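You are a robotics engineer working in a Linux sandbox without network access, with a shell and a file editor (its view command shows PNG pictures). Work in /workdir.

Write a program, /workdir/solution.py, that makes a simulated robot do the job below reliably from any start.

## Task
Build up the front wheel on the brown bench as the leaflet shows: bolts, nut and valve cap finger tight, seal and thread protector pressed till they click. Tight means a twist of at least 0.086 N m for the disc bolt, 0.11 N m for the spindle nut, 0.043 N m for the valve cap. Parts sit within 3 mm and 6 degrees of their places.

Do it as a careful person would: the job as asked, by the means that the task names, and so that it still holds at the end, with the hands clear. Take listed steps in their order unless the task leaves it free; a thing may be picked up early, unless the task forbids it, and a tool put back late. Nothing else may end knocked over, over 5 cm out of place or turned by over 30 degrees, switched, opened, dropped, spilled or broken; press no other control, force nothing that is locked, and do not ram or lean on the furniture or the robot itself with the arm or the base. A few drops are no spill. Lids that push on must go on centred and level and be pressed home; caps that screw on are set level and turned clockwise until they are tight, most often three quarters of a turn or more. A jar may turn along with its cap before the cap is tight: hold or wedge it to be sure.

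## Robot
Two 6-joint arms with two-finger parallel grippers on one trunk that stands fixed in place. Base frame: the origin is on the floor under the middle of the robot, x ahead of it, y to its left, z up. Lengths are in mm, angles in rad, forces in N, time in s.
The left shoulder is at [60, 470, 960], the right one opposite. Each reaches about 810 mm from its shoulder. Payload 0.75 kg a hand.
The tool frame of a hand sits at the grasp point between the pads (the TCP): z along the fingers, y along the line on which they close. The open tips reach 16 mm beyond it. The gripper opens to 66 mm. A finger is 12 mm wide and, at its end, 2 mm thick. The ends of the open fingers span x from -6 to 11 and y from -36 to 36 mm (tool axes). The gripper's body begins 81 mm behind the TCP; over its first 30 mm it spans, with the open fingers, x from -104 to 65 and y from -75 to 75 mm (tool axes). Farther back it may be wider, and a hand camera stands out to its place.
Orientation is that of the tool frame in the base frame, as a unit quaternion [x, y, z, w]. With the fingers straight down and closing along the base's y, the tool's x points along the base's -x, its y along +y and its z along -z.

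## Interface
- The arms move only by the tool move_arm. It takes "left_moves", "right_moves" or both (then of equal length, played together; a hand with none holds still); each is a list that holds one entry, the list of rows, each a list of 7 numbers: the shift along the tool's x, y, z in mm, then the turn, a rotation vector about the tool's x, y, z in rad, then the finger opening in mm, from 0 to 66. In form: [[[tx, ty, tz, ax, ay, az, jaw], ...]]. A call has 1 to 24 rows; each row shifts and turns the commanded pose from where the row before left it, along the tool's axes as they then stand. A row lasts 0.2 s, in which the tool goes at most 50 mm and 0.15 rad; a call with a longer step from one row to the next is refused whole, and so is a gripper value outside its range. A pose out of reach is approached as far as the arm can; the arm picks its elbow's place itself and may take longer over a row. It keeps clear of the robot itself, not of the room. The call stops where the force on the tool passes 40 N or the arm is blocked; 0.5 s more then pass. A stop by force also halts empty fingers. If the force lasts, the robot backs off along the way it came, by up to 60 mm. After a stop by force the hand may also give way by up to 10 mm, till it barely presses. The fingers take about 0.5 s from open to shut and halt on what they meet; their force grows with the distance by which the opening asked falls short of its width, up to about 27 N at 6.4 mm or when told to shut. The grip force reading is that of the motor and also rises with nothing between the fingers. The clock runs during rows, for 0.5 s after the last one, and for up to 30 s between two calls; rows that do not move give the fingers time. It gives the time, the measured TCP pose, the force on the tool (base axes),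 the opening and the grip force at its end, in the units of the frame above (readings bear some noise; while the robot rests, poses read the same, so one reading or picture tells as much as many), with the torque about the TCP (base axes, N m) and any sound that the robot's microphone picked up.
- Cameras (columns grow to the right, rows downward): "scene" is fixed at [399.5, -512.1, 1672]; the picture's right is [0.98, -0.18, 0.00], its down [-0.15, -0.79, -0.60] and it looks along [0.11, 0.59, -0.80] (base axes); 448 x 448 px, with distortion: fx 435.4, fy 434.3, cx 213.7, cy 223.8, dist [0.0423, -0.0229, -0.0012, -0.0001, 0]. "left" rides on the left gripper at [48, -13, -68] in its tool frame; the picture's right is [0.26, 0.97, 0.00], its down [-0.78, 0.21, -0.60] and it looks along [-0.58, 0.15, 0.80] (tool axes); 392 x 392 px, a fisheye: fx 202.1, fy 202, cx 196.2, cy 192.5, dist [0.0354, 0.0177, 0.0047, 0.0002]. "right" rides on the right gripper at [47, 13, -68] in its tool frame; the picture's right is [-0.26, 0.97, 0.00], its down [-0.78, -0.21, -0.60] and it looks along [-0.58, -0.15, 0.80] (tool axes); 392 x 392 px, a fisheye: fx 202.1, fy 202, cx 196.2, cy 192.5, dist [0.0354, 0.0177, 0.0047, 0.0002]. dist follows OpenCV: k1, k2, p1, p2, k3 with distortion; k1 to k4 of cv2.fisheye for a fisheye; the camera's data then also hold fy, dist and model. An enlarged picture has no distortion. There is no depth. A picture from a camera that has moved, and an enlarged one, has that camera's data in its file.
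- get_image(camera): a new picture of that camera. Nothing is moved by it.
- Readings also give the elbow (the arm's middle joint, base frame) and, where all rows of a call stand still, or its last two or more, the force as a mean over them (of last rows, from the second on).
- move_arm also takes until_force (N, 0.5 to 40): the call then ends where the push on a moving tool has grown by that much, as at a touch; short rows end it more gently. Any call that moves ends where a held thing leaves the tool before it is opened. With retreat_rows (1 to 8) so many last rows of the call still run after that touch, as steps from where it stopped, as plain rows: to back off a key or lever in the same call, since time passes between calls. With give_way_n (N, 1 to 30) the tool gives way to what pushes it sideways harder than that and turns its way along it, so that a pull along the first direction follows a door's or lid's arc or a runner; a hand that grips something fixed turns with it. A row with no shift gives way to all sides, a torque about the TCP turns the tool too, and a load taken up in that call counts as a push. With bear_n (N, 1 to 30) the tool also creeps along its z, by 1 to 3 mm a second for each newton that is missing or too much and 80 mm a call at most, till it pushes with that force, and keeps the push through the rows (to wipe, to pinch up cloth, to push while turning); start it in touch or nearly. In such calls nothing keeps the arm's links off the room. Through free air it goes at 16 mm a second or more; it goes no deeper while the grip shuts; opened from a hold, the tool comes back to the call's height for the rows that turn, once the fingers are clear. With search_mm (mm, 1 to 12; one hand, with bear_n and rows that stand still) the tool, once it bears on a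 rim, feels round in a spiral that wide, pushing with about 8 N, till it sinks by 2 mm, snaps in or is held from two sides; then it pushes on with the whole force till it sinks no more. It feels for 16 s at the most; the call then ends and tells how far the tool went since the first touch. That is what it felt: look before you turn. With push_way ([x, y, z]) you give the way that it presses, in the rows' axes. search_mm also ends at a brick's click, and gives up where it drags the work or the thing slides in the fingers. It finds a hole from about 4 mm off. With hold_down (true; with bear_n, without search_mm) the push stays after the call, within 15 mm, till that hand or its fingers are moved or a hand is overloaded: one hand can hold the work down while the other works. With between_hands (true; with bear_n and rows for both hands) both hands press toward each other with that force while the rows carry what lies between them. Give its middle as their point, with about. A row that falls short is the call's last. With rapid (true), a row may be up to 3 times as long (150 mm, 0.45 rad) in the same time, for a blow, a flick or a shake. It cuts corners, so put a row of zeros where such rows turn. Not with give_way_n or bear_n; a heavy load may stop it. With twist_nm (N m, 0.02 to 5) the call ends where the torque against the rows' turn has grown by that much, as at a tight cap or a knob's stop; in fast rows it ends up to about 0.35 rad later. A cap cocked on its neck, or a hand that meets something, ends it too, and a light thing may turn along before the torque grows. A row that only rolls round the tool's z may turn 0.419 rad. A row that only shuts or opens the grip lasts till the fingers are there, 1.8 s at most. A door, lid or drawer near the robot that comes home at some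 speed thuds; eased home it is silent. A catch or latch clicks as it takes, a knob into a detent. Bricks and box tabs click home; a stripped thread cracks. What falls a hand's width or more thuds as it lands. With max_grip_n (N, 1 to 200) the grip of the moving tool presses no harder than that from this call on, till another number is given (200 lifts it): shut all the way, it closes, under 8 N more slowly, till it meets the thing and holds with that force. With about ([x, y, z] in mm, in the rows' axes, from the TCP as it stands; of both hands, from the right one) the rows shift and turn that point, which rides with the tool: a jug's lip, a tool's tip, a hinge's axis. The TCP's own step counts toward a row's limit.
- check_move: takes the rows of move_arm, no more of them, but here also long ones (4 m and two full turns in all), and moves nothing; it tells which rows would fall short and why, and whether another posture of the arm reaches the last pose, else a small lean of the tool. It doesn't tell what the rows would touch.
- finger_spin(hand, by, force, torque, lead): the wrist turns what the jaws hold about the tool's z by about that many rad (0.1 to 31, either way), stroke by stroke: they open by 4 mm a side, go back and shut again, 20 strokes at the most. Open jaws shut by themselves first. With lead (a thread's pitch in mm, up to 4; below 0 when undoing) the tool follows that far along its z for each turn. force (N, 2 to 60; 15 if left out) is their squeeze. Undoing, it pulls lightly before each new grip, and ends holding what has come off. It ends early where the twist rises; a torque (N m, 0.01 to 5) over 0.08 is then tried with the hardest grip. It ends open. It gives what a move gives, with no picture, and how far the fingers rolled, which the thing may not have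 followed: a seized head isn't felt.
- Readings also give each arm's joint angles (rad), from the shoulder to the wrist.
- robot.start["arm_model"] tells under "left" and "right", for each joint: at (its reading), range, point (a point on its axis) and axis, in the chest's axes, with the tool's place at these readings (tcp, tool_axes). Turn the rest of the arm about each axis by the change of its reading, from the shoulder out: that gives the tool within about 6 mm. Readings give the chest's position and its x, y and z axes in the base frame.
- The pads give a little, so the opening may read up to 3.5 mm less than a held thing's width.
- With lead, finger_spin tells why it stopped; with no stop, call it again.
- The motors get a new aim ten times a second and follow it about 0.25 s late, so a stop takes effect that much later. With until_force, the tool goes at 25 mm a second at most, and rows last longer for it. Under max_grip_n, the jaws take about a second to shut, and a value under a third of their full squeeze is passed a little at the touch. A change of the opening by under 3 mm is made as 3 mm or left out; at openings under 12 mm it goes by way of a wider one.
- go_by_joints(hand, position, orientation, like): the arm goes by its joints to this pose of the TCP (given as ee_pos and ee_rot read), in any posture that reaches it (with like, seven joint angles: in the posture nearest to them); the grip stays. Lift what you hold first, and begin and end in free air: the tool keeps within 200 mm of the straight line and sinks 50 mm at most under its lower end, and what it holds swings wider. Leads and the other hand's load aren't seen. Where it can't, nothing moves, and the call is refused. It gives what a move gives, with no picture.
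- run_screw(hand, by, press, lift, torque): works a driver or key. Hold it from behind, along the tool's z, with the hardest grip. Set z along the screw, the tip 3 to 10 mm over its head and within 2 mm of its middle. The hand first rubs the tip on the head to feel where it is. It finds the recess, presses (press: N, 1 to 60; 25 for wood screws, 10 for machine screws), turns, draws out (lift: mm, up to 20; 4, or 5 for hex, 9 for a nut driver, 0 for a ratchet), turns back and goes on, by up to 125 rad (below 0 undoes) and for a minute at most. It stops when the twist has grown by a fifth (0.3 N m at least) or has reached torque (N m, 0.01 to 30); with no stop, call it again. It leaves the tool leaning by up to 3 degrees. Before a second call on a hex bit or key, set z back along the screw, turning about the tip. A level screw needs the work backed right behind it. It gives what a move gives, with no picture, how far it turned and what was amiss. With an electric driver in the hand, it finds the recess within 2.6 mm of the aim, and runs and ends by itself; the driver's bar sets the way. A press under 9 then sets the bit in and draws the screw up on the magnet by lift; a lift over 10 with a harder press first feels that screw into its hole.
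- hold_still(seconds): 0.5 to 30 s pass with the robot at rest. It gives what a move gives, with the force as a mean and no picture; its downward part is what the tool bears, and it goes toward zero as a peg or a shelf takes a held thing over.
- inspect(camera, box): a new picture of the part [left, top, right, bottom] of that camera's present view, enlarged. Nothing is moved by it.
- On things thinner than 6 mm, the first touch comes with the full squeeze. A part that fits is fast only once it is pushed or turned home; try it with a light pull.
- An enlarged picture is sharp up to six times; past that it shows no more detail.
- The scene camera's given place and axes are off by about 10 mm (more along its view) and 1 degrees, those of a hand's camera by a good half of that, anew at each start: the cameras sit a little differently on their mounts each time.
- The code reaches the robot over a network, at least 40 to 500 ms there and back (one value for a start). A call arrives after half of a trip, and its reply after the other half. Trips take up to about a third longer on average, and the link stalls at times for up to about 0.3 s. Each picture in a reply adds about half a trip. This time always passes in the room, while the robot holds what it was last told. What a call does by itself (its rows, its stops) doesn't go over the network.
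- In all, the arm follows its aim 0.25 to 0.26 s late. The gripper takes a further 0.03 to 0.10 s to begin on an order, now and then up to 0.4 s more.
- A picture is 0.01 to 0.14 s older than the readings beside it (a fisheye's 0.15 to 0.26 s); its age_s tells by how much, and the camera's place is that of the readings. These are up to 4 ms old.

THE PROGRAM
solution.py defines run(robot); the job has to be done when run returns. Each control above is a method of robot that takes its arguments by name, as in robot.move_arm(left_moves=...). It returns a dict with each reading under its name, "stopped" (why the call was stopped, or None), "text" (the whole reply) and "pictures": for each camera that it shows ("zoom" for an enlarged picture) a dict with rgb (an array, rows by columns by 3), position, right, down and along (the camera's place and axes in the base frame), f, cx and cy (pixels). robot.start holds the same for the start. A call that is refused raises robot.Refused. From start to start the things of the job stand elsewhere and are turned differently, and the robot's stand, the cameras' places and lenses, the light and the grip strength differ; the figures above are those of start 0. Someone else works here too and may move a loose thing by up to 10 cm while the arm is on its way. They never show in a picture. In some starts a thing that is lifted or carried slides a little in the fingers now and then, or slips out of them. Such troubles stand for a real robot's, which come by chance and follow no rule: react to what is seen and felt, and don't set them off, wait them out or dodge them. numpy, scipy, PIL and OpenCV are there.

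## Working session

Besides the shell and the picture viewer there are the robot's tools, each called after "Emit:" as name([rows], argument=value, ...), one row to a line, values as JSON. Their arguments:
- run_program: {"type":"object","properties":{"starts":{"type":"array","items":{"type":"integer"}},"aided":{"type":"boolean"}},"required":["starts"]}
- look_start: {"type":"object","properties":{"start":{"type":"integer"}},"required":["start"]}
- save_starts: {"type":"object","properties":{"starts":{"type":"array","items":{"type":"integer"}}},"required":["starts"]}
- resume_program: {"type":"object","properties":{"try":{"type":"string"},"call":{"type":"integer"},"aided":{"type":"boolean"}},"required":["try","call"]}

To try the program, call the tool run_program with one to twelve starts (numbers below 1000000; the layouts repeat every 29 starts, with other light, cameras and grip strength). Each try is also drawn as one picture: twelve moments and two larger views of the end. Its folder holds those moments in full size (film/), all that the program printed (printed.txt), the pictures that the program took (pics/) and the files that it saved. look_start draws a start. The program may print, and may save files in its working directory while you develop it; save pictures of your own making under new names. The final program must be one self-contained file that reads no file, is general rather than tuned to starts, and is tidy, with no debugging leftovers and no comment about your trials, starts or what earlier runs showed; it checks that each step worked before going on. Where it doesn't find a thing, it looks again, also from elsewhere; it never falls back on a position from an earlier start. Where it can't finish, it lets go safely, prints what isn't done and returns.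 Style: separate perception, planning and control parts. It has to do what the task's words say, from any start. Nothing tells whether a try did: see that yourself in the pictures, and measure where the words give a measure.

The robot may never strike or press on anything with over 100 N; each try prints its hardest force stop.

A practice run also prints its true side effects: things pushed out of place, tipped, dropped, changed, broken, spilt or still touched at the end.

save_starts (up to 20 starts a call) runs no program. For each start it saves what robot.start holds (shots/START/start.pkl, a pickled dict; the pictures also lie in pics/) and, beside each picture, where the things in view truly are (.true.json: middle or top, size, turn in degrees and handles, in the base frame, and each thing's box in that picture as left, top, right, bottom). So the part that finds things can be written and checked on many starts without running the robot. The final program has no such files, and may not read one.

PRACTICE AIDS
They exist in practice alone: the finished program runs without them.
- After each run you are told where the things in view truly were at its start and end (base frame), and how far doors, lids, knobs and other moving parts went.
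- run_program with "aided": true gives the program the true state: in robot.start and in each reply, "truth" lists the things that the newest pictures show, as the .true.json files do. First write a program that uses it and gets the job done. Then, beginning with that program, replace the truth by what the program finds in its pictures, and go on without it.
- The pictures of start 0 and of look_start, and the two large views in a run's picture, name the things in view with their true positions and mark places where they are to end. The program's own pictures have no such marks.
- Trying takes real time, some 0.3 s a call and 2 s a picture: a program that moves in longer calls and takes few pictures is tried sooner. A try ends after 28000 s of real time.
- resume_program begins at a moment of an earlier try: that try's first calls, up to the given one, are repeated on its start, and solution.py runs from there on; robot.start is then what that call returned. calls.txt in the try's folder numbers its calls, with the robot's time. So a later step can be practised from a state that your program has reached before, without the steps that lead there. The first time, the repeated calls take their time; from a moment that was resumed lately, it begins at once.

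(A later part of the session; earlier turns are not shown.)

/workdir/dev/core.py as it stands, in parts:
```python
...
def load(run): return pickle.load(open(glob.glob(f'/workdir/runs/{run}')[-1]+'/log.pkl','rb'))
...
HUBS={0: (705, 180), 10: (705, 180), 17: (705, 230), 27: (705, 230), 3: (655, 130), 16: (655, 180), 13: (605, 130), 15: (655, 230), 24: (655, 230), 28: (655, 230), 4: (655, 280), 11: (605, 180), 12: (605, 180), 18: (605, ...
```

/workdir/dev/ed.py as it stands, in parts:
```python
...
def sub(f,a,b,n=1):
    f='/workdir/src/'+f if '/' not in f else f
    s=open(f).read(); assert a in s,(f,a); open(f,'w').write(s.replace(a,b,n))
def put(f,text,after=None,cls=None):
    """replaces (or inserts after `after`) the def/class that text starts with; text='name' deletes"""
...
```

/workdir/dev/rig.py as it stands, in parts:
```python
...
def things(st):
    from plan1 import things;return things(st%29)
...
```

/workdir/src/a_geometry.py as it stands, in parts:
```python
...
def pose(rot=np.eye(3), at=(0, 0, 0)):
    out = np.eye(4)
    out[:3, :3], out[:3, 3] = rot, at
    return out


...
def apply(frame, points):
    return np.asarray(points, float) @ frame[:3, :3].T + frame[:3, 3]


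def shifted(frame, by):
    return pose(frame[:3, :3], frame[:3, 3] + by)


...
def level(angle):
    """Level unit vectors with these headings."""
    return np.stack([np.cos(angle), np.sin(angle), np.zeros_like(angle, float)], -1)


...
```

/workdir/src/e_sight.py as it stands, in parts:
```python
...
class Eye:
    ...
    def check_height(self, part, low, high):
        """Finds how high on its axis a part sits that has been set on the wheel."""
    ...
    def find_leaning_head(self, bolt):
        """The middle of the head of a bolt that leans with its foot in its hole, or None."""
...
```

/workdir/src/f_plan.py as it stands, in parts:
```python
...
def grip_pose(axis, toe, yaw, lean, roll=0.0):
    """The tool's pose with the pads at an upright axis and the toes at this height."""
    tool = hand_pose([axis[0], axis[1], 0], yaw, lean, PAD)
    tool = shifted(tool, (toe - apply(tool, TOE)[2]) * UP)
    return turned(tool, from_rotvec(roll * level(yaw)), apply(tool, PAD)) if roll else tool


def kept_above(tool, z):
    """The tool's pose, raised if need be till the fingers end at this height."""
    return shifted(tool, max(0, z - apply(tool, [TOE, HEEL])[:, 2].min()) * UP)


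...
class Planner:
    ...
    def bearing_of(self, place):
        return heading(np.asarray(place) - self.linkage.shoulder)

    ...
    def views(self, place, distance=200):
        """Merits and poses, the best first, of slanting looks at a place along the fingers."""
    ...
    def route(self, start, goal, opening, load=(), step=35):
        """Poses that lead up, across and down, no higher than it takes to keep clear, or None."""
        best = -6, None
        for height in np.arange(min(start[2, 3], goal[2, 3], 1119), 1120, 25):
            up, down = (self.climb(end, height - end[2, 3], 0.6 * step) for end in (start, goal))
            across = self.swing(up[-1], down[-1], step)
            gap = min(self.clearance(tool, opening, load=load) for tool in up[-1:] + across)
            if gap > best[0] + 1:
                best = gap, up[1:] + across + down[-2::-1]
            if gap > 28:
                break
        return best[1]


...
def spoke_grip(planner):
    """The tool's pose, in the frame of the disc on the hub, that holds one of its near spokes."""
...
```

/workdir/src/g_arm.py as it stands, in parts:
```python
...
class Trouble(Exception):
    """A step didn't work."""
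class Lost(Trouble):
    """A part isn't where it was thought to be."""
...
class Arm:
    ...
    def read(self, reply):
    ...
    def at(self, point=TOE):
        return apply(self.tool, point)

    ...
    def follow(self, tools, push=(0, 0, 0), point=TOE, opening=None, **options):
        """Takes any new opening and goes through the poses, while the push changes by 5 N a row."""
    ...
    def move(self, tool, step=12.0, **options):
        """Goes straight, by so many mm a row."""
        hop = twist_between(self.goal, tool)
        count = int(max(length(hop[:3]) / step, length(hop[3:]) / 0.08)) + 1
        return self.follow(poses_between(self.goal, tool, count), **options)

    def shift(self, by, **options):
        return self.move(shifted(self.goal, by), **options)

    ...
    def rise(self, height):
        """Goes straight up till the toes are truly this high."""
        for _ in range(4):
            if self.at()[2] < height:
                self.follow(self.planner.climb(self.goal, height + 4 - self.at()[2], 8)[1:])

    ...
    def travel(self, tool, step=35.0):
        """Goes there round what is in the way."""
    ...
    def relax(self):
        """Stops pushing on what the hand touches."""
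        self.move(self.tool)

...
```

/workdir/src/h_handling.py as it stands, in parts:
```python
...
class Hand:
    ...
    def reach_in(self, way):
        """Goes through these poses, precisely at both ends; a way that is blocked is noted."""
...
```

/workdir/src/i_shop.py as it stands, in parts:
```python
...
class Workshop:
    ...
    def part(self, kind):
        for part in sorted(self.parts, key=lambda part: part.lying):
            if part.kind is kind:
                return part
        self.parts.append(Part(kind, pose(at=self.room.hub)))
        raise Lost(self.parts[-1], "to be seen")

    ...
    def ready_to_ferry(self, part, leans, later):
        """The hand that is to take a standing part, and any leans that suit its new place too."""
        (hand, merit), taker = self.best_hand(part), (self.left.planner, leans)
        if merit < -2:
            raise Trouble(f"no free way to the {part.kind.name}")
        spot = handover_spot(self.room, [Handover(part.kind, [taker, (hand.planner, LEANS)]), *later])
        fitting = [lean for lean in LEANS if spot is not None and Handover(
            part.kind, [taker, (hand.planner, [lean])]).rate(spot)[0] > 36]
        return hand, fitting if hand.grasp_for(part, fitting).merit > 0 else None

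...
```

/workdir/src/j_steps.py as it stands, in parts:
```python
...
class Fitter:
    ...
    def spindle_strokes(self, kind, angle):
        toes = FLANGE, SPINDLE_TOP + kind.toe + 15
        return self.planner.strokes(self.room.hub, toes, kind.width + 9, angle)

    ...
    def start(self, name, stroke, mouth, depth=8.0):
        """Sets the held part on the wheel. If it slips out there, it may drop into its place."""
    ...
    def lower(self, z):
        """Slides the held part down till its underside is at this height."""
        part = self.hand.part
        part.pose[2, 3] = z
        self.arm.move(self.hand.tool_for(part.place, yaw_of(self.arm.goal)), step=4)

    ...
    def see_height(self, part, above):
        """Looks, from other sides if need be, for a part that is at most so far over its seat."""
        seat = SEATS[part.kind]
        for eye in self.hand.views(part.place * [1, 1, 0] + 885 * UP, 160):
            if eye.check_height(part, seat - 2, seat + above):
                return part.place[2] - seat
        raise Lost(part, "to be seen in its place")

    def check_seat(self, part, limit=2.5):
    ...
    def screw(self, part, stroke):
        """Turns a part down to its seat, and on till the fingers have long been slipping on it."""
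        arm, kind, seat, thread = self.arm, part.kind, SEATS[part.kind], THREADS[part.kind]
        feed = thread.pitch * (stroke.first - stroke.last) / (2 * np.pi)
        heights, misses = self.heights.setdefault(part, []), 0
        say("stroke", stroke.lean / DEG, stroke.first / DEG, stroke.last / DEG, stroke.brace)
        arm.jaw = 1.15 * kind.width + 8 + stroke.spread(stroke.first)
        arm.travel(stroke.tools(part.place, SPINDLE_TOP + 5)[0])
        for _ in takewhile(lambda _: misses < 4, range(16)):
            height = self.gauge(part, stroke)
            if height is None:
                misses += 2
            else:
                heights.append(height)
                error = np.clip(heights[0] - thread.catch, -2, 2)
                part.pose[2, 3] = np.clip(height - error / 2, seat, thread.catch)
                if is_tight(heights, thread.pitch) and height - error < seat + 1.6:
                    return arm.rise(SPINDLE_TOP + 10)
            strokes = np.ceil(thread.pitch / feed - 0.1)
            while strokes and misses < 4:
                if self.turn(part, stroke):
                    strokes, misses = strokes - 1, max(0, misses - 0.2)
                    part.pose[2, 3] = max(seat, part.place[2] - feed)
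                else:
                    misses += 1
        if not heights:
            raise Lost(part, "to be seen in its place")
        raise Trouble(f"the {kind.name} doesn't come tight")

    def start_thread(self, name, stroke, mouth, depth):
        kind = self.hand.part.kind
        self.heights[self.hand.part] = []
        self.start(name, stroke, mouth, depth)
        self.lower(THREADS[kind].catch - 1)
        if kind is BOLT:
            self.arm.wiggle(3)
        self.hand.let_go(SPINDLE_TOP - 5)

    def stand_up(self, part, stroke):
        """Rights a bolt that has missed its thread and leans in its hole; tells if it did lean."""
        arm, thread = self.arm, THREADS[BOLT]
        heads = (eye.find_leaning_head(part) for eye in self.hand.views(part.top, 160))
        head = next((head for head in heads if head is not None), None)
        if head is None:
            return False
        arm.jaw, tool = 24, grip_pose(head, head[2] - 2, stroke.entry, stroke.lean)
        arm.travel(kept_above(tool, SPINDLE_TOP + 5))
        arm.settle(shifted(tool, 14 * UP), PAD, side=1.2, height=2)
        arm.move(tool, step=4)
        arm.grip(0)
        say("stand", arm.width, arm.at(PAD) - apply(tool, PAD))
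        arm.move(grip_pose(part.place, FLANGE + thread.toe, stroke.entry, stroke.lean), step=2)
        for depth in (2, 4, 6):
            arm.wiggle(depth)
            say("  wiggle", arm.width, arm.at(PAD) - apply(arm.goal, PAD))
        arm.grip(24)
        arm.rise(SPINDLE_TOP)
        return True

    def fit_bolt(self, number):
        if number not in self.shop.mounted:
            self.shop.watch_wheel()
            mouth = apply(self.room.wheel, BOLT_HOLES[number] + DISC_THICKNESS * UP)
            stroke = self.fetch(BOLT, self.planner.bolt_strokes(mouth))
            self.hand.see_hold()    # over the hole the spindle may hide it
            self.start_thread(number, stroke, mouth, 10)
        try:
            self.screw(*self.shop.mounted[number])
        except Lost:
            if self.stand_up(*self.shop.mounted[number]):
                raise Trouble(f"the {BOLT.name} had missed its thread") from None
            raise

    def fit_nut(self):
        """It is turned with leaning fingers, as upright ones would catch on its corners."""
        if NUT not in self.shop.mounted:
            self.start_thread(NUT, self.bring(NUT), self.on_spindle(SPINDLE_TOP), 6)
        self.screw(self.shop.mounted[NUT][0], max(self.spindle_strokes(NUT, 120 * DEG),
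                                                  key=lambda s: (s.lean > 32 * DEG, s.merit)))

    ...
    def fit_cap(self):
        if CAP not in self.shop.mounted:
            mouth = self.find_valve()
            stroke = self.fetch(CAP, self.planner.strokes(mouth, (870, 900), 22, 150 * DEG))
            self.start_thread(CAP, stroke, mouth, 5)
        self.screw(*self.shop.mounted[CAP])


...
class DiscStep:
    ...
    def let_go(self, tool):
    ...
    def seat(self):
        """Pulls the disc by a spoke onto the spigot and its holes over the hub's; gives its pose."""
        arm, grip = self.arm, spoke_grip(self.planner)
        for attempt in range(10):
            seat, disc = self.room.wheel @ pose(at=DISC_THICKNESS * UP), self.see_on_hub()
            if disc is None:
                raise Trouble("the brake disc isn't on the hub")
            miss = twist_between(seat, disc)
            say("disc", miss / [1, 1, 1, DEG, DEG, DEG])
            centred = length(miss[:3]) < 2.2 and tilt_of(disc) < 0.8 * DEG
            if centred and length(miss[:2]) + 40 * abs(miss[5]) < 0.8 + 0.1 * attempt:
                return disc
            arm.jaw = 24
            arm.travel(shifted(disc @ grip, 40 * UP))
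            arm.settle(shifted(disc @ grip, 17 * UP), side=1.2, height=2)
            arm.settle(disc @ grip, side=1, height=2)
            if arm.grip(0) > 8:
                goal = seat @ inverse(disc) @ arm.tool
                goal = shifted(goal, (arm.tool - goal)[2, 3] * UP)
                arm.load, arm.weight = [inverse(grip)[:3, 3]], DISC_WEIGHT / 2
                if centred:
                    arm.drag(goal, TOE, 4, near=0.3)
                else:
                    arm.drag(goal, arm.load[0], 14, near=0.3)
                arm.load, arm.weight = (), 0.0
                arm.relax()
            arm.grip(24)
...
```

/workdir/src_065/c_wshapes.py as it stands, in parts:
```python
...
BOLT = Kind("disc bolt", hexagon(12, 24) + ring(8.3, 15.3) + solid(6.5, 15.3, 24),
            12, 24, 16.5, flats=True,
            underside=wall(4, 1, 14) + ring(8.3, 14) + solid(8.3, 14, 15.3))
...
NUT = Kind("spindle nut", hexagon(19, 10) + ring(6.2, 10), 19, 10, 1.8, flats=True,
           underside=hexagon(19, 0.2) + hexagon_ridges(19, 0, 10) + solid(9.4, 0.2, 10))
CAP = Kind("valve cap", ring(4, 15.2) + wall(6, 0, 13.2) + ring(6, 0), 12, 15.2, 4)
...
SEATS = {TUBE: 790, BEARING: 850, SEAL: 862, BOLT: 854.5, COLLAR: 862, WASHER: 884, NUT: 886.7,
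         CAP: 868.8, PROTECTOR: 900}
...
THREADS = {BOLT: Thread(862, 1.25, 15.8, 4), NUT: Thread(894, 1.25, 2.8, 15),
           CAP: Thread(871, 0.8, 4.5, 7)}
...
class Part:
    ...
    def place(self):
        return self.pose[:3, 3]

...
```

```bash
cd /workdir/dev && cp -r ../src ../src_067 && python3 - <<'EOF'
from ed import *
# B
put('g_arm.py','''
    def wiggle(self):
        """Makes a small circle, which works a held part into its hole."""
        self.follow([shifted(self.goal, by) for by in 1.5 * level(SIXTHS)] + [self.goal])
''')
put('j_steps.py','''
    def start_thread(self, name, stroke, mouth, depth):
        kind = self.hand.part.kind
        self.heights[self.hand.part] = []
        self.start(name, stroke, mouth, depth)
        self.lower(THREADS[kind].catch - 1)
        if kind is BOLT:
            self.work_down()
        self.hand.let_go(SPINDLE_TOP - 5)
''')
put('j_steps.py','''
    def work_down(self):
        self.arm.shift(-2.5 * UP, step=2)
        self.arm.wiggle()
''',after='lower')
# A
put('j_steps.py','stand_up')
put('j_steps.py','''
    def find_loose(self, part):
        """Where the fingers are to end on a part that has missed its thread, or None."""
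        seat, thread = SEATS[part.kind], THREADS[part.kind]
        for eye in self.hand.views(part.top, 160):
            if eye.check_height(part, seat - 2, thread.catch + 4):
                return part.place + (thread.toe + max(0, seat - part.place[2])) * UP
            head = eye.find_leaning_head(part) if part.kind is BOLT else None
            if head is not None:
                return head - 3 * UP
        return None
''',after='start_thread')
put('j_steps.py','''
    def restart_thread(self, part, stroke, grip):
        """Grips a loose part there, lifts it upright over its thread and works it down again."""
        arm, thread = self.arm, THREADS[part.kind]
        opening, tool = part.kind.width + 12, grip_pose(grip, grip[2], stroke.entry, stroke.lean)
        arm.jaw = opening
        arm.travel(kept_above(shifted(tool, 14 * UP), SPINDLE_TOP + 5))
        self.hand.reach_in([shifted(tool, z * UP) for z in (14, 10, 5, 0)])
        arm.grip(part.kind.squeeze)
        say("restart", arm.width, arm.at(PAD) - apply(tool, PAD))
        arm.move(grip_pose(part.place, thread.catch + thread.toe + 4, stroke.entry, stroke.lean), step=2)
        for _ in range(4):
            self.work_down()
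            say("  down", arm.width, arm.at(PAD) - apply(arm.goal, PAD))
        part.pose[2, 3] = thread.catch - 1
        arm.relax()
        arm.grip(opening)
        arm.rise(SPINDLE_TOP + 5)
''',after='find_loose')
put('j_steps.py','''
    def fasten(self, part, stroke):
        try:
            self.screw(part, stroke)
        except Lost:
            grip = self.find_loose(part)
            if grip is None:
                raise
            self.restart_thread(part, stroke, grip)
            raise Trouble(f"the {part.kind.name} had missed its thread") from None
''',after='restart_thread')
sub('j_steps.py','''        try:
            self.screw(*self.shop.mounted[number])
        except Lost:
            if self.stand_up(*self.shop.mounted[number]):
                raise Trouble(f"the {BOLT.name} had missed its thread") from None
            raise
''','''        self.fasten(*self.shop.mounted[number])
''')
sub('j_steps.py','''        self.screw(self.shop.mounted[NUT][0], max(self.spindle_strokes(NUT, 120 * DEG),
                                                  key=lambda s: (s.lean > 32 * DEG, s.merit)))''','''        self.fasten(self.shop.mounted[NUT][0], max(self.spindle_strokes(NUT, 120 * DEG),
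                                                   key=lambda s: (s.lean > 32 * DEG, s.merit)))''')
sub('j_steps.py','self.screw(*self.shop.mounted[CAP])','self.fasten(*self.shop.mounted[CAP])')
sub('j_steps.py','''                misses += 2
            else:
                heights.append(height)''','''                misses += 2
            elif not heights and height < thread.catch - 4.5:   # it has dropped past its thread
                break
            else:
                heights.append(height)''')
sub('j_steps.py','''            raise Lost(part, "to be seen in its place")
        raise Trouble(f"the {kind.name} doesn't come tight")''','''            raise Lost(part, "to be seen on its thread")
        raise Trouble(f"the {kind.name} doesn't come tight")''')
# D
sub('i_shop.py','if merit < -2:','if merit < -6:')
sub('f_plan.py','best = -6, None','best = -15, None')
# E
sub('j_steps.py','''        arm, grip = self.arm, spoke_grip(self.planner)
''','''        arm, grip = self.arm, spoke_grip(self.planner)
        nudge = 0.5 * level(self.planner.bearing_of(self.room.hub))     # it gets this as it is let go
''')
sub('j_steps.py','goal = shifted(goal, (arm.tool - goal)[2, 3] * UP)','goal = shifted(goal, (arm.tool - goal)[2, 3] * UP - nudge)')
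EOF
sed -n 15,149p ../src/c_wshapes.py; python3 -c "
import pickle;d=pickle.load(open('/workdir/shots/27/start.pkl','rb'));print({k:(v if k!='pictures' and k!='arm_model' and k!='text' else '') for k,v in d.items()})"
```

```text
                        [-12.41, 2.87, -13.8], [13.08, 12.26, -8.8]]) + [0, opening / 2, 0]
    return sum((line(*corners[ends] * [1, side, 1]) for side in (-1, 1)
                for ends in ([0, 1], [2, 4], [1, 3])), Shape())


DISC_RINGS = sum((ring(radius, 0, count=48) for radius in (28.65, 54.9, 82.5, 109.85)), Shape())
DISC_SHAPE = sum((ring(4.2, 0, hole, 12) for hole in BOLT_HOLES), disc_shape())
HUB_SHAPE = sum((ring(3.55, 0, hole, 14) for hole in BOLT_HOLES),
                ring(50, 0, count=80) + ring(5, 45, count=24) + wall(6, 8, 44) + solid(6, -20, 8)
                + solid(28.5, 0, 4))
SPINDLE_SHAPE = ring(5, 45, count=24) + wall(6, 8, 44)


@dataclass(frozen=True, eq=False)
class Kind:
    """A small part. Its frame is in the middle of its underside, with any flats facing along y."""
    name: str
    shape: Shape
    width: float
    height: float
    toe: float              # height at which the fingers end when they hold it
    flats: bool = False
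    squeeze: float = 0.0    # the opening that is asked for to hold it
    underside: Shape = field(default_factory=Shape)     # what shows only once it is lifted


TUBE = Kind("distance tube", ring(9.5, 60) + ring(6.8, 60) + wall(9.35, 0, 60) + ring(9.4, 0),
            19, 60, 46)
BEARING = Kind("ball bearing", ring(6.1, 12) + ring(9.5, 12) + ring(15.5, 12) + ring(17.8, 12),
               37, 12, 4, underside=ring(18.5, 0.7) + wall(18.5, 0.7, 11.5))
SEAL = Kind("dust seal", ring(17.4, 7.8) + ring(11.7, 7.8) + ring(18.3, 7.2) + ring(18.3, 1)
            + solid(18.3, 1, 7.2), 36.6, 7.8, 1.3, squeeze=29)
BOLT = Kind("disc bolt", hexagon(12, 24) + ring(8.3, 15.3) + solid(6.5, 15.3, 24),
            12, 24, 16.5, flats=True,
            underside=wall(4, 1, 14) + ring(8.3, 14) + solid(8.3, 14, 15.3))
COLLAR = Kind("short collar", ring(10.1, 21.5) + ring(6.4, 21.5) + wall(10.5, 0, 21.5)
              + ring(10.5, 0), 21, 21.5, 10)
WASHER = Kind("washer", ring(13, 2.5) + ring(6.4, 2.5), 26, 2.5, -4)
NUT = Kind("spindle nut", hexagon(19, 10) + ring(6.2, 10), 19, 10, 1.8, flats=True,
           underside=hexagon(19, 0.2) + hexagon_ridges(19, 0, 10) + solid(9.4, 0.2, 10))
CAP = Kind("valve cap", ring(4, 15.2) + wall(6, 0, 13.2) + ring(6, 0), 12, 15.2, 4)
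PROTECTOR = Kind("thread protector", ring(6, 16) + wall(9.6, 0, 12.9) + ring(9.6, 0), 19.2, 16, 4)
STEM = Kind("valve", ring(3, 15) + wall(3.8, 0, 14.2), 7.6, 15, 0)

# How high the underside of each part is once it's home.
SEATS = {TUBE: 790, BEARING: 850, SEAL: 862, BOLT: 854.5, COLLAR: 862, WASHER: 884, NUT: 886.7,
         CAP: 868.8, PROTECTOR: 900}


@dataclass(frozen=True)
class Thread:
    catch: float            # height of the part's underside where the thread takes it
    pitch: float
    toe: float              # height on the part at which the fingers end when they turn it
    pinch: float            # opening asked: the fingers slip at two to three times the twist needed


THREADS = {BOLT: Thread(862, 1.25, 15.8, 4), NUT: Thread(894, 1.25, 2.8, 15),
           CAP: Thread(871, 0.8, 4.5, 7)}


@dataclass(frozen=True)
class Signs:
    """What gives a kind of part away on the bench."""
    rings: tuple            # radii of the edges round its top
    patch: float            # radius at which its top has the tint
    hue: float = None       # from 0 for red through yellow to green; None for grey
    count: int = 1
    rest: float = 0.0       # how high over the bench its holder keeps it


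KIT = {TUBE: Signs((6.8, 9.3), 8), BEARING: Signs((9.5, 15.5, 18), 12.5, 16 * DEG),
       SEAL: Signs((11.4, 18.2), 15), BOLT: Signs((6.3,), 3, 75 * DEG, count=4, rest=6),
       COLLAR: Signs((6.4, 10.1), 8.2), WASHER: Signs((6.4, 13), 10, rest=14),
       NUT: Signs((6.2, 10), 7.8), CAP: Signs((6,), 2, 150 * DEG),
       PROTECTOR: Signs((9.6,), 4, 3 * DEG)}
DROPPED_KIT = {**KIT, WASHER: replace(KIT[WASHER], rest=0)}
DISC_REST = BENCH + 19.75       # the disc's upper face as it lies on its rest


@dataclass(frozen=True)
class Lying:
    """How a kind of part lies on its side."""
    shape: Shape
    middle: float           # its height over the bench
    girth: float
    tilt: float = 90 * DEG
    reversible: bool = False

    @property
    def leans(self):
        """The leans, reckoned from its axis, of the grips with which it can be stood up."""
        return self.tilt - np.array([37, 40, 43]) * DEG


LYING = {TUBE: Lying(sleeve(9.5, 6.8, 60), 9.5, 19, reversible=True),
         COLLAR: Lying(sleeve(10.5, 6.4, 21.5), 10.5, 21, reversible=True),
         BOLT: Lying(BOLT.shape + BOLT.underside + ring(3, 0) + hexagon_ridges(12, 15.3, 24),
                     8.8, 16.6, 103 * DEG),
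         CAP: Lying(CAP.shape + ring(4, 0), 6, 12),
         PROTECTOR: Lying(PROTECTOR.shape + ring(6, 0), 9.6, 19.2)}


def lying_pose(kind, middle, turn):
    """The pose of a part that lies on the bench with its top toward this heading."""
    axes = rot_z(turn) @ rot_y(LYING[kind].tilt) @ rot_z(kind.flats * 30 * DEG)
    middle = [middle[0], middle[1], BENCH + LYING[kind].middle]
    return pose(axes, middle - kind.height / 2 * axes[:, 2])


@dataclass(eq=False)
class Part:
    """One of the things of a kind, with its pose as last seen."""
    kind: Kind
    pose: np.ndarray
    landmark: object = None
    stand: object = None    # what it is set in or on, if not the bench

    @property
    def place(self):
        return self.pose[:3, 3]

    @property
    def middle(self):
        return apply(self.pose, self.kind.height / 2 * UP)

    @property
    def top(self):
        return apply(self.pose, self.kind.height * UP)

    @property
    def lying(self):
        return self.pose[2, 2] < 0.5


{'stopped': None, 'text': '', 'time_s': 0.0, 'left_ee_pos': [276.4, 82.3, 1063.6], 'left_ee_rot': [0.003, 1.0, 0.007, -0.004], 'left_wrist_force': [-0.4, -0.6, 0.5], 'left_wrist_torque': [0.0, 0.01, 0.01], 'left_gripper_width': 66.1, 'left_grip_force': 0.0, 'left_joint angles': [1.061, 0.316, 0.0, 1.133, 0.002, 1.71, 1.056], 'left_elbow': [132.9, 339.0, 1226.9], 'right_ee_pos': [293.1, -196.9, 1113.3], 'right_ee_rot': [-0.002, 1.0, -0.004, -0.004], 'right_wrist_force': [0.5, 1.1, 0.8], 'right_wrist_torque': [0.0, 0.02, 0.0], 'right_gripper_width': 66.1, 'right_grip_force': 0.0, 'right_joint angles': [0.862, 0.023, 0.0, 1.365, 0.002, 1.766, 0.86], 'right_elbow': [103.1, -420.0, 1258.9], 'chest position': [-0.1, -0.1, 960.0], 'chest axes': [[1.0, 0.0, 0.0], [0.0, 1.0, 0.0], [0.0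, 0.0, 1.0]], 'pictures': '', 'arm_model': ''}
```

```bash
cd /workdir; sed -n 1,306p src/e_sight.py; cat dev/rig.py
```

```text
# =====================================================================================
# Perception: looking at things with a hand's camera
# =====================================================================================

FINGER_HULL = np.array([[9, -1, 17], [-3, -1, 17], [9, 3, 17], [26, 4.5, -40], [-35, 0, -70],
                        [30, 37, -40], [-35, 42, -75], [28, 6, -60], [-20, 0, -85]])
FINGER_FACES = np.array([[0, 0, 1, -16.3], [0, -1, -0.095, 1.85], [0, 1, 0.41, -8.4],
                         [-1, 0, 0.35, -7.6], [1, 0, 0.3, -12.8]])
SPINDLE_FACES = np.vstack([np.c_[level(SIXTHS), np.full(6, -6.5)], [0, 0, 1, FLANGE - SPINDLE_TOP]])
STANDING = [6, 6, 2.5, 0.02, 0.02, 0.1]     # how far a standing part may be from where it's sought
TOPPLED = [3, 3, 3, 0.1, 0.03, 0.1]
BENCH_TINT = np.array([0.23, 0.2])          # logs of its red to green and green to blue
SEATED = [1, 1, 1, 0.01, 0.01, 0.1]
IN_HAND = np.array([1, 0.6, 1, 0.015, 0.04, 0.08])


def is_tinted(own, bench, hue):
    """Which colours have this hue, judged by the bench's colour beside them. Glare pales them."""
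    tint = (BENCH_TINT - np.diff(np.log((own + 8.0) / (bench + 8.0)))) @ [1, 1j]
    if hue is None:
        return np.abs(tint) < 0.22
    slack = np.where(own.max(-1) > 245, 2, 1)
    return (np.abs(tint) > 0.35 / slack) & (np.abs(wrap(np.angle(tint) - hue)) < 22 * DEG * slack)


def has_tint(picture, top, signs):
    """Whether the top of a part that would be at this place has the right colour."""
    own, bench = (picture.colour(top + radius * level(np.arange(24) * 15 * DEG))
                  for radius in (signs.patch, 27))
    return own is not None and bench is not None and is_tinted(own, bench, signs.hue)


def spot_tints(picture, cell, reach):
    """Kinds and middles of the patches that have the colour and the size of a lying part."""
    steps = np.arange(-reach - 40, reach + 41)
    places = cell + np.stack(np.meshgrid(steps, steps, 9), -1)[:, :, 0]
    pixels = picture.pixels(places)
    view, free = picture.sample(picture.rgb, pixels), picture.sample(picture.free, pixels) > 0.5
    own, bench = cv2.medianBlur(view, 3), cv2.medianBlur(view, 71)
    for kind in LYING:
        patches = (is_tinted(own, bench, KIT[kind].hue) & free).astype(np.uint8)
        patches = cv2.morphologyEx(patches, cv2.MORPH_CLOSE, np.ones((3, 3)))
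        patches = cv2.morphologyEx(patches, cv2.MORPH_OPEN, np.ones((5, 5)))
        count, labels = cv2.connectedComponents(patches)
        for patch in (places[labels == label] for label in range(1, count)):
            if (0.4 < len(patch) / (kind.width * kind.height) < 2
                    and length(patch.mean(0) - cell) < reach):
                yield kind, patch.mean(0)


def streak_heading(picture, middle, half):
    """The heading along which the shading changes least, as it does along a lying cylinder."""
    steps = np.linspace(-half, half, 25)
    places = middle + np.stack(np.meshgrid(steps, steps, 0), -1)[:, :, 0]
    along_y, along_x = np.gradient(picture.sample(picture.tone, picture.pixels(places)), axis=(0, 1))
    slopes = ((along_x + 1j * along_y) ** 2).mean(-1)
    return np.angle(-(slopes / np.sqrt(np.abs(slopes) + 1)).sum()) / 2


def lying_as_seen(picture, kind, fit):
    middle = picture.on_level(Part(kind, fit.pose).middle, BENCH + LYING[kind].middle)
    return lying_pose(kind, middle, heading(fit.pose[:3, 2]))


def guess_lying(picture, kind, middle):
    """The part that lies about there, on the plain bench, if the picture bears that out, or None."""
    turns = np.arange(24) * 15 * DEG
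    around = np.log(picture.sample(picture.rgb, picture.pixels(middle + 27 * level(turns))) + 8.0)
    if np.mean(around[:, 0] - around[:, 2] > BENCH_TINT.sum() / 3) < 0.5:
        return None
    if not kind.flats:
        turns = streak_heading(picture, middle, 0.3 * kind.width) + turns[::12]
    fit = search_shape(picture, LYING[kind].shape, [lying_pose(kind, middle, a) for a in turns], 7,
                       TOPPLED, tries=8)
    return Part(kind, lying_as_seen(picture, kind, fit)) if fit.good(0.45, 0.7) else None


def guess_disc(picture, middle):
    """The best fit of the disc's round edges, at any tilt, about the line of sight to a place."""
    view, spots, eye = copy(picture), [], picture.camera[:3, 3]
    tilts = [n * 15 * DEG * level(a) for n in range(4)
             for a in np.linspace(0, 2 * np.pi, max(1, 6 * n), endpoint=False)]
    for tilt, depth in product(tilts, range(-90, 91, 15)):
        frame = pose(from_rotvec(tilt), middle + depth * unit(middle - eye))
        view.camera = inverse(frame) @ picture.camera
        for place, score in spot_rings(view, np.zeros(3), 110, (28.65, 54.9, 82.5), 2.5, 4):
            guess = frame @ pose(at=place)
            spots.append((score * (guess[:3, 2] @ unit(eye - guess[:3, 3]) > 0.35), guess))
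    fits, tried = [], np.empty((0, 2))
    for _, guess in sorted(spots, key=lambda spot: -spot[0]):
        pixel = picture.pixels(guess[:3, 3])
        if len(fits) < 60 and np.sum(length(tried - pixel) < 0.04 * picture.size) < 3:
            tried = np.vstack([tried, pixel])
            fits.append(fit_shape(picture, DISC_RINGS, guess, [10, 10, 10, 0.2, 0.2, 0.01],
                                  (9, 7, 5, 4, 3, 2, 2, 1.5, 1)))
    return max(fits, key=lambda fit: fit.support * min(fit.in_view, 0.6))


def likeliest_parts(found, discs):
    """Of all that might be parts, the best ones: no more than the kit has, and one to a place."""
    parts = []
    for _, part in sorted(found, key=lambda item: -item[0]):
        fellows = [other for other in parts if other.kind is part.kind]
        in_one_rack = all(part.lying or other.lying or length(part.place - other.place) < 130
                          for other in fellows)
        if (len(fellows) < KIT[part.kind].count and in_one_rack
                and all(length((part.middle - other.middle)[:2]) > 26 for other in parts)
                and all(length(part.place[:2] - disc[:2, 3]) > 110 for disc in discs)):
            parts.append(part)
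    return parts


def fit_held(picture, shape, tool, hold):
    """The fit of a part between the pads, where it may have slid or swivelled."""
    def extent(guess):
        pixels = outline(picture, shape, inverse(picture.camera) @ guess)[1]
        return len(np.unique(np.round(pixels / picture.scale_at(guess[:3, 3])), axis=0))

    def weighed(fit):       # seen edge-on, a ring would match any straight line
        return replace(fit, support=fit.support * min(1, 1.1 * extent(fit.pose) / usual))

    usual = max(extent(tool @ hold), 42)
    best = weighed(fit_shape(picture, shape, tool @ hold, IN_HAND / 4, (5, 3, 2, 2, 1.5, 1, 1)))
    if best.support < 0.8:
        across = unit(np.cross(PAD - LENS, [0, 1, 0]))
        slid = [tool @ shifted(turned(hold, rot_y(a * DEG), PAD), s * across + d * unit(PAD - LENS))
                for a, s, d in product(range(-20, 21, 5), np.arange(-8, 8, 0.5), (-6, -3, 0, 3, 6))]
        slid.sort(key=lambda guess: -edge_score(picture, shape, guess))
        other = max((weighed(fit_shape(picture, shape, guess, IN_HAND))
                     for guess in [best.pose] + slid[:6]), key=lambda fit: fit.support)
        if other.support > max(best.support + 0.12, 0.6):
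            return other
    return best


def least_slid(seen, before, point, eye):
    """The pose of a held part that shows like the seen one and is the likeliest after the last."""
    shifts = np.arange(-9, 9, 0.1)[:, None] * unit(apply(seen, point) - eye)
    slides = apply(inverse(before), apply(seen, point) + shifts) - point
    costs = length(slides[:, :2]) ** 2 + 2 * np.log1p((slides[:, 2] / 0.85) ** 2)
    return shifted(seen, shifts[costs.argmin()])


class Eye:
    """The camera on one hand."""

    def __init__(self, robot, arm):
        self.robot, self.arm, self.side = robot, arm, arm.side
        self.calibration = arm.calibration
        self.lens = Picture(robot.get_image(camera=self.side)["pictures"][self.side])

    def aimed(self, picture):
        """The picture with its camera's pose by the latest calibration."""
        joints = self.calibration.joints_at(self.side, picture)
        picture.camera = (self.calibration.true_tool(self.side, joints)
                          @ self.calibration.mounts[self.side])
        return picture

    def look(self, point, radius, beyond_fingers=True):
        """An enlarged picture of what lies round this point."""
        self.arm.come_to_rest()
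        mount, size = self.calibration.mounts[self.side], self.lens.size
        self.lens.camera = self.arm.tool @ mount
        half = self.lens.data["f"] * np.arctan(radius / length(point - self.lens.camera[:3, 3]))
        half = np.clip(half, size / 12, size / 2 - 1)
        middle = np.clip(self.lens.pixels(point), half, size - half)
        box = [round(v) for v in (*(middle - half), *(middle + half))]
        reply = self.robot.inspect(camera=self.side, box=box)
        picture = self.aimed(Picture(reply["pictures"]["zoom"]))
        for side in (-1, 1) * beyond_fingers:
            hull = (FINGER_HULL + [0, self.arm.width / 2, 0]) * [1, side, 1]
            picture.hide(apply(picture.camera @ inverse(mount), hull))
        if beyond_fingers and len(self.arm.load) and not self.arm.weight:
            picture.hide(apply(picture.camera @ inverse(mount), self.arm.load), 6)
        self.picture = picture
        return picture

    def look_between_fingers(self, point, radius):
        picture = self.look(point, radius, beyond_fingers=False)
        for side in (-1, 1):
            finger = pose(np.diag([1, side, 1]), [0, -self.arm.width / 2, 0])
            picture.screens.append(FINGER_FACES @ finger @ self.calibration.mounts[self.side])
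        return picture

    def look_at_fingers(self):
        """A picture that is cut out alike every time."""
        self.arm.come_to_rest()
        return self.look(self.arm.tool[:3, 3], 80, beyond_fingers=False)

    def check_fingers(self, pictures, support):
        """Learns how the camera sits on its mount from the open fingers, dark in all pictures."""
        picture = Picture({**pictures[0].data, "rgb": np.max([p.rgb for p in pictures], 0)})
        picture.camera = self.calibration.mounts[self.side]
        guesses = [pose(at=depth * unit(TIP - picture.camera[:3, 3])) for depth in range(-34, 35, 2)]
        fit = search_shape(picture, fingers_shape(self.arm.OPEN), guesses, 18,
                           [8, 8, 8, 0.012, 0.012, 0.012], tries=8)
        if fit.good(support):
            self.calibration.mounts[self.side] = inverse(fit.from_camera)
        return fit.good(support)

    def find_hub(self, middle, reach):
        """The fit of the bare hub somewhere round this place, or None."""
        picture = self.look(middle, reach + 50)
        spots = [spot for scale in (0.94, 1, 1.06) for spot in
                 spot_rings(picture, middle, reach, scale * np.array([50, 28.5, 19]), 1.2, 2)]
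        for place, _ in sorted(spots, key=lambda spot: -spot[1])[:4]:
            guesses = [pose(rot_z(turn * DEG), place + depth * unit(place - picture.camera[:3, 3]))
                       for turn, depth in product(range(-42, 45, 6), (-24, -12, 0, 12, 24))]
            fit = self.check_hub(HUB_SHAPE, guesses, 5)
            if fit is not None:
                return fit
        return None

    def check_hub(self, shape, guesses, reach):
        """The fit of the hub within reach of the guesses, or None."""
        picture = self.look(guesses[0][:3, 3] + 10 * UP, 58 + reach)
        sight = unit(guesses[0][:3, 3] - picture.camera[:3, 3])
        guesses = [shifted(turned(guess, from_rotvec(roll * reach / 700 * sight), guess[:3, 3]),
                           depth * reach / 3 * sight)
                   for guess, depth, roll in product(guesses, (0, -1, 1), (0, -1, 1))]
        fit = search_shape(picture, shape, guesses, reach, [10, 10, 10, 0.05, 0.05, 0.05], tries=8)
        return fit if fit.good(0.7, 0.5) else None

    def find_parts(self, picture, cell, known=(), kit=KIT):
        """What may be parts, other than the known posts, in a picture of a patch of the bench."""
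        found = []
        for x, y, radius, top in known:
            if length(cell[:2] - [x, y]) < 150:
                picture.hide(post_points((x, y), radius, BENCH, top, 2))
        for kind, signs in kit.items():
            tops = cell + (signs.rest + kind.height) * UP
            for top, score in spot_rings(picture, tops, 72, signs.rings, 0.6, signs.count + 2):
                if score > 0.25 and has_tint(picture, top, signs):
                    part = Part(kind, pose(at=top - kind.height * UP))
                    fit = self.fit_part(part, 4)
                    if fit.good(0.5, 0.7):
                        part.pose = upright(fit.pose, part.place)
                        found.append((score + fit.support + kind.width / 100, part))
        guesses = [guess_lying(picture, *spot) for spot in spot_tints(picture, cell, 72)]
        for part in filter(None, guesses):
            fit = self.fit_part(part, 4)
            say("lying?", part.kind.name, part.middle, fit.support, fit.in_view)
            if fit.good(0.5 if kit is DROPPED_KIT else 0.6, 0.7):
                part.pose = lying_as_seen(self.picture, part.kind, fit)
                found.append((2 * fit.support, part))
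        return found

    def find_disc(self, picture, cell):
        """The pose of the disc if it lies on its rest in this patch of the bench, or None."""
        middle = np.array([cell[0], cell[1], DISC_REST])
        for place, score in spot_rings(picture, middle, 72, (28.65, 54.9), 1.2, 1):
            if score > 0.25:
                return self.check_disc([pose(rot_z(a * DEG), place) for a in range(-45, 45, 3)], 6)
        return None

    def find_fallen_disc(self, middle):
        """The pose of the disc if it has come to lie about there, at whatever tilt, or None."""
        fit = guess_disc(self.look(middle, 190), middle)
        say("fallen?", fit.pose[:3, 3], tilt_of(fit.pose) / DEG, fit.support, fit.in_view)
        if not fit.good(0.5):
            return None
        return self.check_disc([fit.pose @ pose(rot_z(a * DEG)) for a in range(-45, 45, 3)], 4)

    def fit_part(self, part, reach):
        kind = part.kind
        picture = self.look(part.middle, 0.6 * max(kind.width, kind.height) + reach + 8)
        shape, slack, turns = kind.shape, STANDING, range(-30, 30, 10) if kind.flats else [0]
        if part.lying:
            shape, slack, turns = LYING[kind].shape, TOPPLED, [*range(-16, 17, 8)]
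            turns += [turn + 180 for turn in turns if reach > 10 and not LYING[kind].reversible]
        guesses = [turned(part.pose, rot_z(turn * DEG), part.middle) for turn in turns]
        return search_shape(picture, shape, guesses, reach, slack, tries=8 if part.lying else 4)

    def check_part(self, part, reach, support=0.5):
        """Looks for a part near its last place; a sighting refines that and the calibration."""
        kind, fit, picture = part.kind, self.fit_part(part, reach), self.picture
        if not fit.good(support - 0.1 * part.lying):
            return False
        if part.lying:
            part.pose = lying_as_seen(picture, kind, fit)
            return True
        top = picture.on_level(apply(fit.pose, kind.height * UP), part.top[2])
        if reach > 10 and not (fit.good(0.8) or has_tint(picture, top, KIT[kind])):
            return False
        if part.landmark is None or length(top - part.top) > 4:
            part.landmark = self.calibration.new_landmark(upright(fit.pose, top - kind.height * UP),
                                                          [9, 9, 0.4, 0.01, 0.01, 0.1])
        self.calibration.add(self.side, picture, part.landmark, fit, size_doubt=0.02)
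        part.pose = self.calibration.landmarks[part.landmark]
        return True

    def check_held(self, kind, hold):
        """The pose in the tool's frame of a part that was last known to have this one, or None."""
        tool = self.arm.tool
        picture = self.look_between_fingers(apply(tool @ hold, kind.height / 2 * UP),
                                            0.6 * max(kind.width, kind.height) + 12)
        shape = kind.shape + kind.underside
        if kind.squeeze:
            shape = shape.narrowed(min(1, (self.arm.width + 1.6) / kind.width))
        if kind is BOLT:
            wheel = self.arm.planner.room.wheel
            picture.screens.append(SPINDLE_FACES @ inverse(wheel) @ picture.camera)
        fit = fit_held(picture, shape, tool, hold)
        if kind.width < 15 or kind.squeeze:     # its size in the picture doesn't tell how far it is
            fit.pose = least_slid(fit.pose, tool @ hold, kind.height / 2 * UP, picture.camera[:3, 3])
        return inverse(tool) @ fit.pose if fit.good(0.5, 0.3) else None
"""dev harness: logs calls, pictures and fits; checkpoints"""
from core import *
import core, zlib, io, traceback
LOG=[];KINDS={'tube':TUBE,'bearing':BEARING,'seal':SEAL,'bolt':BOLT,'collar':COLLAR,'washer':WASHER,'nut':NUT,'cap':CAP,'protector':PROTECTOR}
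def start_no(): return int(''.join(ch for ch in os.getcwd().split('start')[-1].split('_')[0] if ch.isdigit()))
def where():
    f=sys._getframe(2);n=[]
    while f and f.f_code.co_name!='run': n.append(f.f_code.co_name);f=f.f_back
    return '/'.join(x for x in n[::-1] if x not in('send','command','follow','approach','<lambda>','call','logged'))
class Proxy:
    def __init__(s,robot,n=0): s._r,s.n,s.start,s.Refused,s.t=robot,n,robot.start,robot.Refused,robot.start.get('time_s',0);Proxy.me=s
    def __getattr__(s,name):
        def call(**k):
            s.n+=1;w=where()
            if s.t>float(open('/workdir/dev/tmax').read()): raise RuntimeError('time cap')
            try: r=getattr(s._r,name)(**k)
            except s.Refused as e: LOG.append(dict(kind='refused',n=s.n,t=s.t,where=w,text=str(e)));say('refused',w[-40:],str(e)[:90]);raise
            s.t=r.get('time_s',s.t);s.truth=r.get('truth');s.reply=r
            if name in('inspect','get_image'):
                d=list(r['pictures'].values())[0];LOG.append(dict(kind='pic',n=s.n,t=s.t,where=w,h=k['camera'],id=id(d['rgb']),p={**d,'rgb':cv2.imencode('.jpg',d['rgb'],[cv2.IMWRITE_JPEG_QUALITY,92])[1]},truth=s.truth,fits=[]))
            else:
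                LOG.append(dict(kind='move',n=s.n,t=s.t,where=w,name=name,args=k,r={a:b for a,b in r.items() if a not in('pictures','truth','text')}))
                if r['stopped'] or r.get('heard'): say('>>',w[-40:],str(r['stopped'])[:80],r.get('heard') or '')
            return r
        return call
def say(*a,loud=False):
    t=f'[{Proxy.me.n} {Proxy.me.t:.0f}s] '+' '.join('%.2f'%x if isinstance(x,float) else str(x) for x in a)
    open('said.txt','a').write(t+'\n')
    if loud or a[0]=='CHECKPOINT': print(t)
core.say=say
def entry(picture): return next((e for e in LOG[::-1] if e.get('id')==id(picture.rgb)),None)
_ss=core.search_shape
def _search(picture,shape,*a,**k):
    f=_ss(picture,shape,*a,**k);e=entry(picture)
    if e is None: e=dict(kind='pic',n=Proxy.me.n,t=Proxy.me.t,where='check_fingers/x',h='x',p={**picture.data,'rgb':cv2.imencode('.png',picture.rgb)[1]},fits=[]) if hasattr(Proxy,'me') else {};LOG.append(e)
    if e: e['fits'].append((shape.edges.astype(np.float32),shape.walls,shape.solids,f.from_camera,f.support,f.in_view))
    return f
core.search_shape=search_shape=_search
_fh=core.fit_held
def _held(picture,shape,tool,hold):
    f=_fh(picture,shape,tool,hold);e=entry(picture)
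    if e: e['fits'].append((shape.edges.astype(np.float32),shape.walls,shape.solids,f.from_camera,f.support,f.in_view));e.update(hold=hold)
    return f
core.fit_held=_held
_look=Eye.look
def logged(s,X,*a,**k):
    p=_look(s,X,*a,**k);entry(p).update(camera=p.camera,free=zlib.compress(np.packbits(p.free>.5).tobytes()),w=s.arm.width,tool=s.arm.tool,at=np.array(X));return p
Eye.look=logged
_read=Arm.read
def read(s,r):
    if s.side+'_ee_pos' not in r: r=s.robot.hold_still(seconds=.5)
    _read(s,r)
    if LOG and LOG[-1]['kind']=='move' and hasattr(s,'goal'): LOG[-1].update(h=s.side,tool=s.tool,goal=s.goal,q=s.joints,aim=s.linkage.joints(s.aim),lag=s.lag.copy(),push=s.push.copy())
    return r
Arm.read=read
class P(pickle.Pickler):
    def persistent_id(s,o): return 'robot' if isinstance(o,Proxy) else o.name if isinstance(o,Kind) else None
class U(pickle.Unpickler):
    def persistent_load(s,i): return getattr(Proxy,'me',None) if i=='robot' else next(k for k in vars(core).values() if isinstance(k,Kind) and k.name==i)
def checkpoint(shop,name):
    shop.left.arm.wait();P(open(f'state_{Proxy.me.n}.pkl','wb')).dump(shop);say('CHECKPOINT',name)
def state(run,n='*'): return U(open(sorted(glob.glob(f'/workdir/runs/{run}/state_{n}.pkl'),key=os.path.getmtime)[-1],'rb')).load()
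def restore(run,n): Proxy.me.n=n;return state(run,n)
def guarded(f):
    def run(robot):
        t0=time.process_time()
        try: f(Proxy(robot))
        except Exception: say(' < '.join(f'{f.name}:{f.lineno}' for f in traceback.extract_tb(sys.exc_info()[2])[:0:-1]),repr(sys.exc_info()[1]),loud=True)
        pickle.dump(LOG,open('log.pkl','wb'));say('end; cpu',round(time.process_time()-t0))
    return run
def picture_of(e):
    p=Picture({**e['p'],'rgb':cv2.imdecode(e['p']['rgb'],1)})
    if 'camera' in e: p.camera=e['camera'];p.free=np.unpackbits(np.frombuffer(zlib.decompress(e['free']),np.uint8) if isinstance(e['free'],bytes) else e['free'])[:p.free.size].reshape(p.free.shape).astype(np.float32)
    if 'between_fingers' in e['where'] or 'check_held' in e['where']: p.screens=[FINGER_FACES@pose(np.diag([1,s,1]),[0,-e['w']/2,0])@inverse(e['tool'])@e['camera'] for s in(-1,1)]
    return p
def kind_of(name): return next((k for n,k in KINDS.items() if name.endswith(n)),None)
def true_parts(st): return [Part(kind_of(t['name']),pose(rot_z((t['yaw']+90)*DEG),[*t['centre'][:2],{BOLT:746,WASHER:754}.get(kind_of(t['name']),740)])) for n,t in things(st) if kind_of(t['name'])]
def things(st):
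    from plan1 import things;return things(st%29)
def tr(name,truth=None): return [(t['centre'],t['yaw'],t['tilt'],t['foot_top_z']) for t in truth or Proxy.me.truth or [] if name in t['name']]
def scene(X,radius):
    sc=Picture(pickle.load(open(f'/workdir/shots/{start_no()%29}/start.pkl','rb'))['pictures']['scene']);X=np.array(X,float)
    hw=max(sc.scale_at(X)*radius,20);uv=np.clip(sc.pixels(X),hw,448-hw);Proxy.me.inspect(camera='scene',box=[int(v) for v in (*(uv-hw),*(uv+hw))])
def true_room(st):
    room=Room();room.wheel=pose(at=[*HUBS[st%29],865.]);hub=room.hub;parts=true_parts(st)
    for p in parts: room.note(p)
    room.posts['hub']=[(*hub[:2],50,869),(*hub[:2],6,910),(hub[0]-171.4,hub[1]-15,4,877.2)]
    return room,hub,parts
def checkpoint(shop,name):
    shop.left.arm.wait();shop.stage=name;shop.t=Proxy.me.t;P(open(f'state_{Proxy.me.n}.pkl','wb')).dump(shop);say('cp',name)
def auto(robot):
    """the workshop of the checkpoint at which this try resumes, or a new one"""
    if robot.start['time_s']<1: shop=Workshop(robot);shop.stage=None;return shop
    for f in sorted(glob.glob(f'/workdir/runs/0[4-9]*_start{start_no()}/state_*.pkl')+glob.glob(f'/workdir/runs/[1-9]*_start{start_no()}/state_*.pkl'))[::-1]:
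        shop=U(open(f,'rb')).load()
        if np.abs(shop.left.arm.posture-robot.start['left_joint angles']).max()<.01 and abs(getattr(shop,'t',0)-robot.start['time_s'])<.6:
            robot.n=int(f.split('_')[-1][:-4]);return shop
def stages(shop,steps):
    names=[None]+[n for n,_ in steps]
    for n,f in steps[names.index(shop.stage):]:
        for k in range(3):
            try: f();break
            except Lost as e:
                say('TROUBLE',n,e,loud=True)
                if k==2: raise
                shop.recover(e)
        checkpoint(shop,n)
_say=say
def say(*a,loud=False):
    if a[0]=='TROUBLE':
        a=a+('@'+'<'.join(f.name for f in traceback.extract_tb(a[1].__traceback__)[:0:-1][:4]),);say.n=getattr(say,'n',0)+1
        pickle.dump(LOG,open('log.pkl','wb'))
        if say.n>int(open('/workdir/dev/maxtrouble').read()): _say(*a,loud=True);raise RuntimeError('dev stop')
    if a[0]=='height': a=a+([(t[3][0],t[1]) for t in tr(a[1].split()[-1]) if t[3][0]>780],)
    _say(*a,loud=loud)
core.say=say
```

```bash
cd /workdir/dev && python3 - <<'EOF'
from rig import *
np.set_printoptions(precision=1,suppress=True)
h=np.array(HUBS[27]);print(h, np.array([HUBS[i] for i in range(29)]).min(0),np.array([HUBS[i] for i in range(29)]).max(0))
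print(sorted(round(float(np.hypot(HUBS[i][0]-60,HUBS[i][1]-470))) for i in range(29)), np.hypot(h[0]-60,h[1]-470))
for n,t in things(27): print(t['name'],np.array(t['centre'][:2])-h,t['centre'][2],t['size'],t['yaw'])
EOF
ls ../shots/27/pics; cd ..; for r in runs/0[56]*; do grep -H "] wheel \[" $r/said.txt 2>/dev/null | tr -d '[]' | awk '{if ($4*$4+$5*$5>4) print}' | cut -c1-120; done | head -30
```

```text
[705 230] [555 130] [705 330]
[530, 550, 550, 550, 550, 550, 550, 550, 563, 574, 577, 577, 596, 596, 596, 617, 617, 617, 625, 642, 642, 642, 642, 662, 685, 688, 688, 707, 707] 688.2041848172678
long distance tube [-212. -475.] 770.0 [19.0, 18.0, 60.0] 26.0
ball bearing [ -46. -369.] 746.0 [37.0, 37.0, 12.0] 178.0
brake disc [-142.  457.] 758.0 [220.0, 220.0, 4.0] -99.0
short collar [-143. -333.] 751.0 [21.0, 21.0, 22.0] -172.0
spindle washer [-203. -309.] 755.0 [26.0, 25.0, 2.0] -82.0
dust seal [-283. -354.] 744.0 [37.0, 37.0, 8.0] -92.0
disc bolt [-256. -425.] 758.0 [16.0, 16.0, 24.0] -88.0
disc bolt [-216. -424.] 758.0 [16.0, 16.0, 24.0] -88.0
disc bolt [-176. -423.] 758.0 [16.0, 16.0, 24.0] -88.0
disc bolt [-136. -422.] 758.0 [16.0, 16.0, 24.0] -88.0
spindle nut [-205. -110.] 745.0 [19.0, 22.0, 10.0] -97.0
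valve cap [-291. -137.] 748.0 [12.0, 12.0, 15.0] -97.0
000_left.json
000_left.png
000_left.true.json
000_right.json
000_right.png
000_right.true.json
000_scene.json
000_scene.png
000_scene.true.json
runs/062_start40/said.txt:1155 1547s wheel 10.71 16.4   0.   -5.85 0.85
```

```bash
cd /workdir && python3 -c "
import cv2,json
a=cv2.imread('shots/27/pics/000_scene.png');print(a.shape)
b=cv2.resize(a[40:340,110:448],None,fx=3,fy=3,interpolation=cv2.INTER_CUBIC);l=cv2.resize(cv2.imread('shots/27/pics/000_left.png'),(900,900),interpolation=cv2.INTER_CUBIC)
import numpy as np
cv2.imwrite('/tmp/a.png',np.hstack([b,l]))
print(open('shots/27/pics/000_scene.true.json').read()[:600])
"; awk -F'[][ ]' '$2>=1090 && $2<=1160' runs/062_start40/said.txt | cut -c1-170 | tail -30
```

```text
(448, 448, 3)
{"time_s": 0.0, "things": [{"name": "long distance tube", "centre": [493.0, -245.0, 770.0], "size": [19.0, 18.0, 60.0], "yaw": 26.0, "tilt": 0, "foot_top_z": [740.0, 800.0], "box": [243, 380, 255, 410]}, {"name": "ball bearing", "centre": [659.0, -139.0, 746.0], "size": [37.0, 37.0, 12.0], "yaw": 178.0, "tilt": 0, "foot_top_z": [740.0, 752.0], "box": [296, 330, 315, 346]}, {"name": "brake disc", "centre": [563.0, 687.0, 758.0], "size": [220.0, 220.0, 4.0], "yaw": -99.0, "tilt": 0, "foot_top_z": [756.0, 759.0], "box": [131, 125, 187, 165]}, {"name": "short collar", "centre": [562.0, -103.0, 751
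[1090 1484s] grip 39.40 [ 6.08 14.62 -0.77]
[1091 1486s]   end 11.00 [ 4.64 16.6  -1.85] -45.90 [-22.5  12.9   4.7]
[1095 1490s] height disc bolt 857.46 [ -1.4   -0.16 858.43] -31.09 0.23 1.00 [(854.0, -50.0)]
[1116 1509s] unsettled [ 4.88 -0.64 23.53]
[1117 1510s] missed 29.90 [ 7.67  6.36 22.32]
[1138 1530s] unsettled [ 5.34  0.56 23.08]
[1139 1530s] missed 30.10 [ 7.53  7.16 22.26]
[1140 1531s] TROUBLE the disc bolt doesn't come tight @screw<fit_bolt
[1155 1547s] wheel [10.71 16.4   0.  ] -5.85 0.85
```

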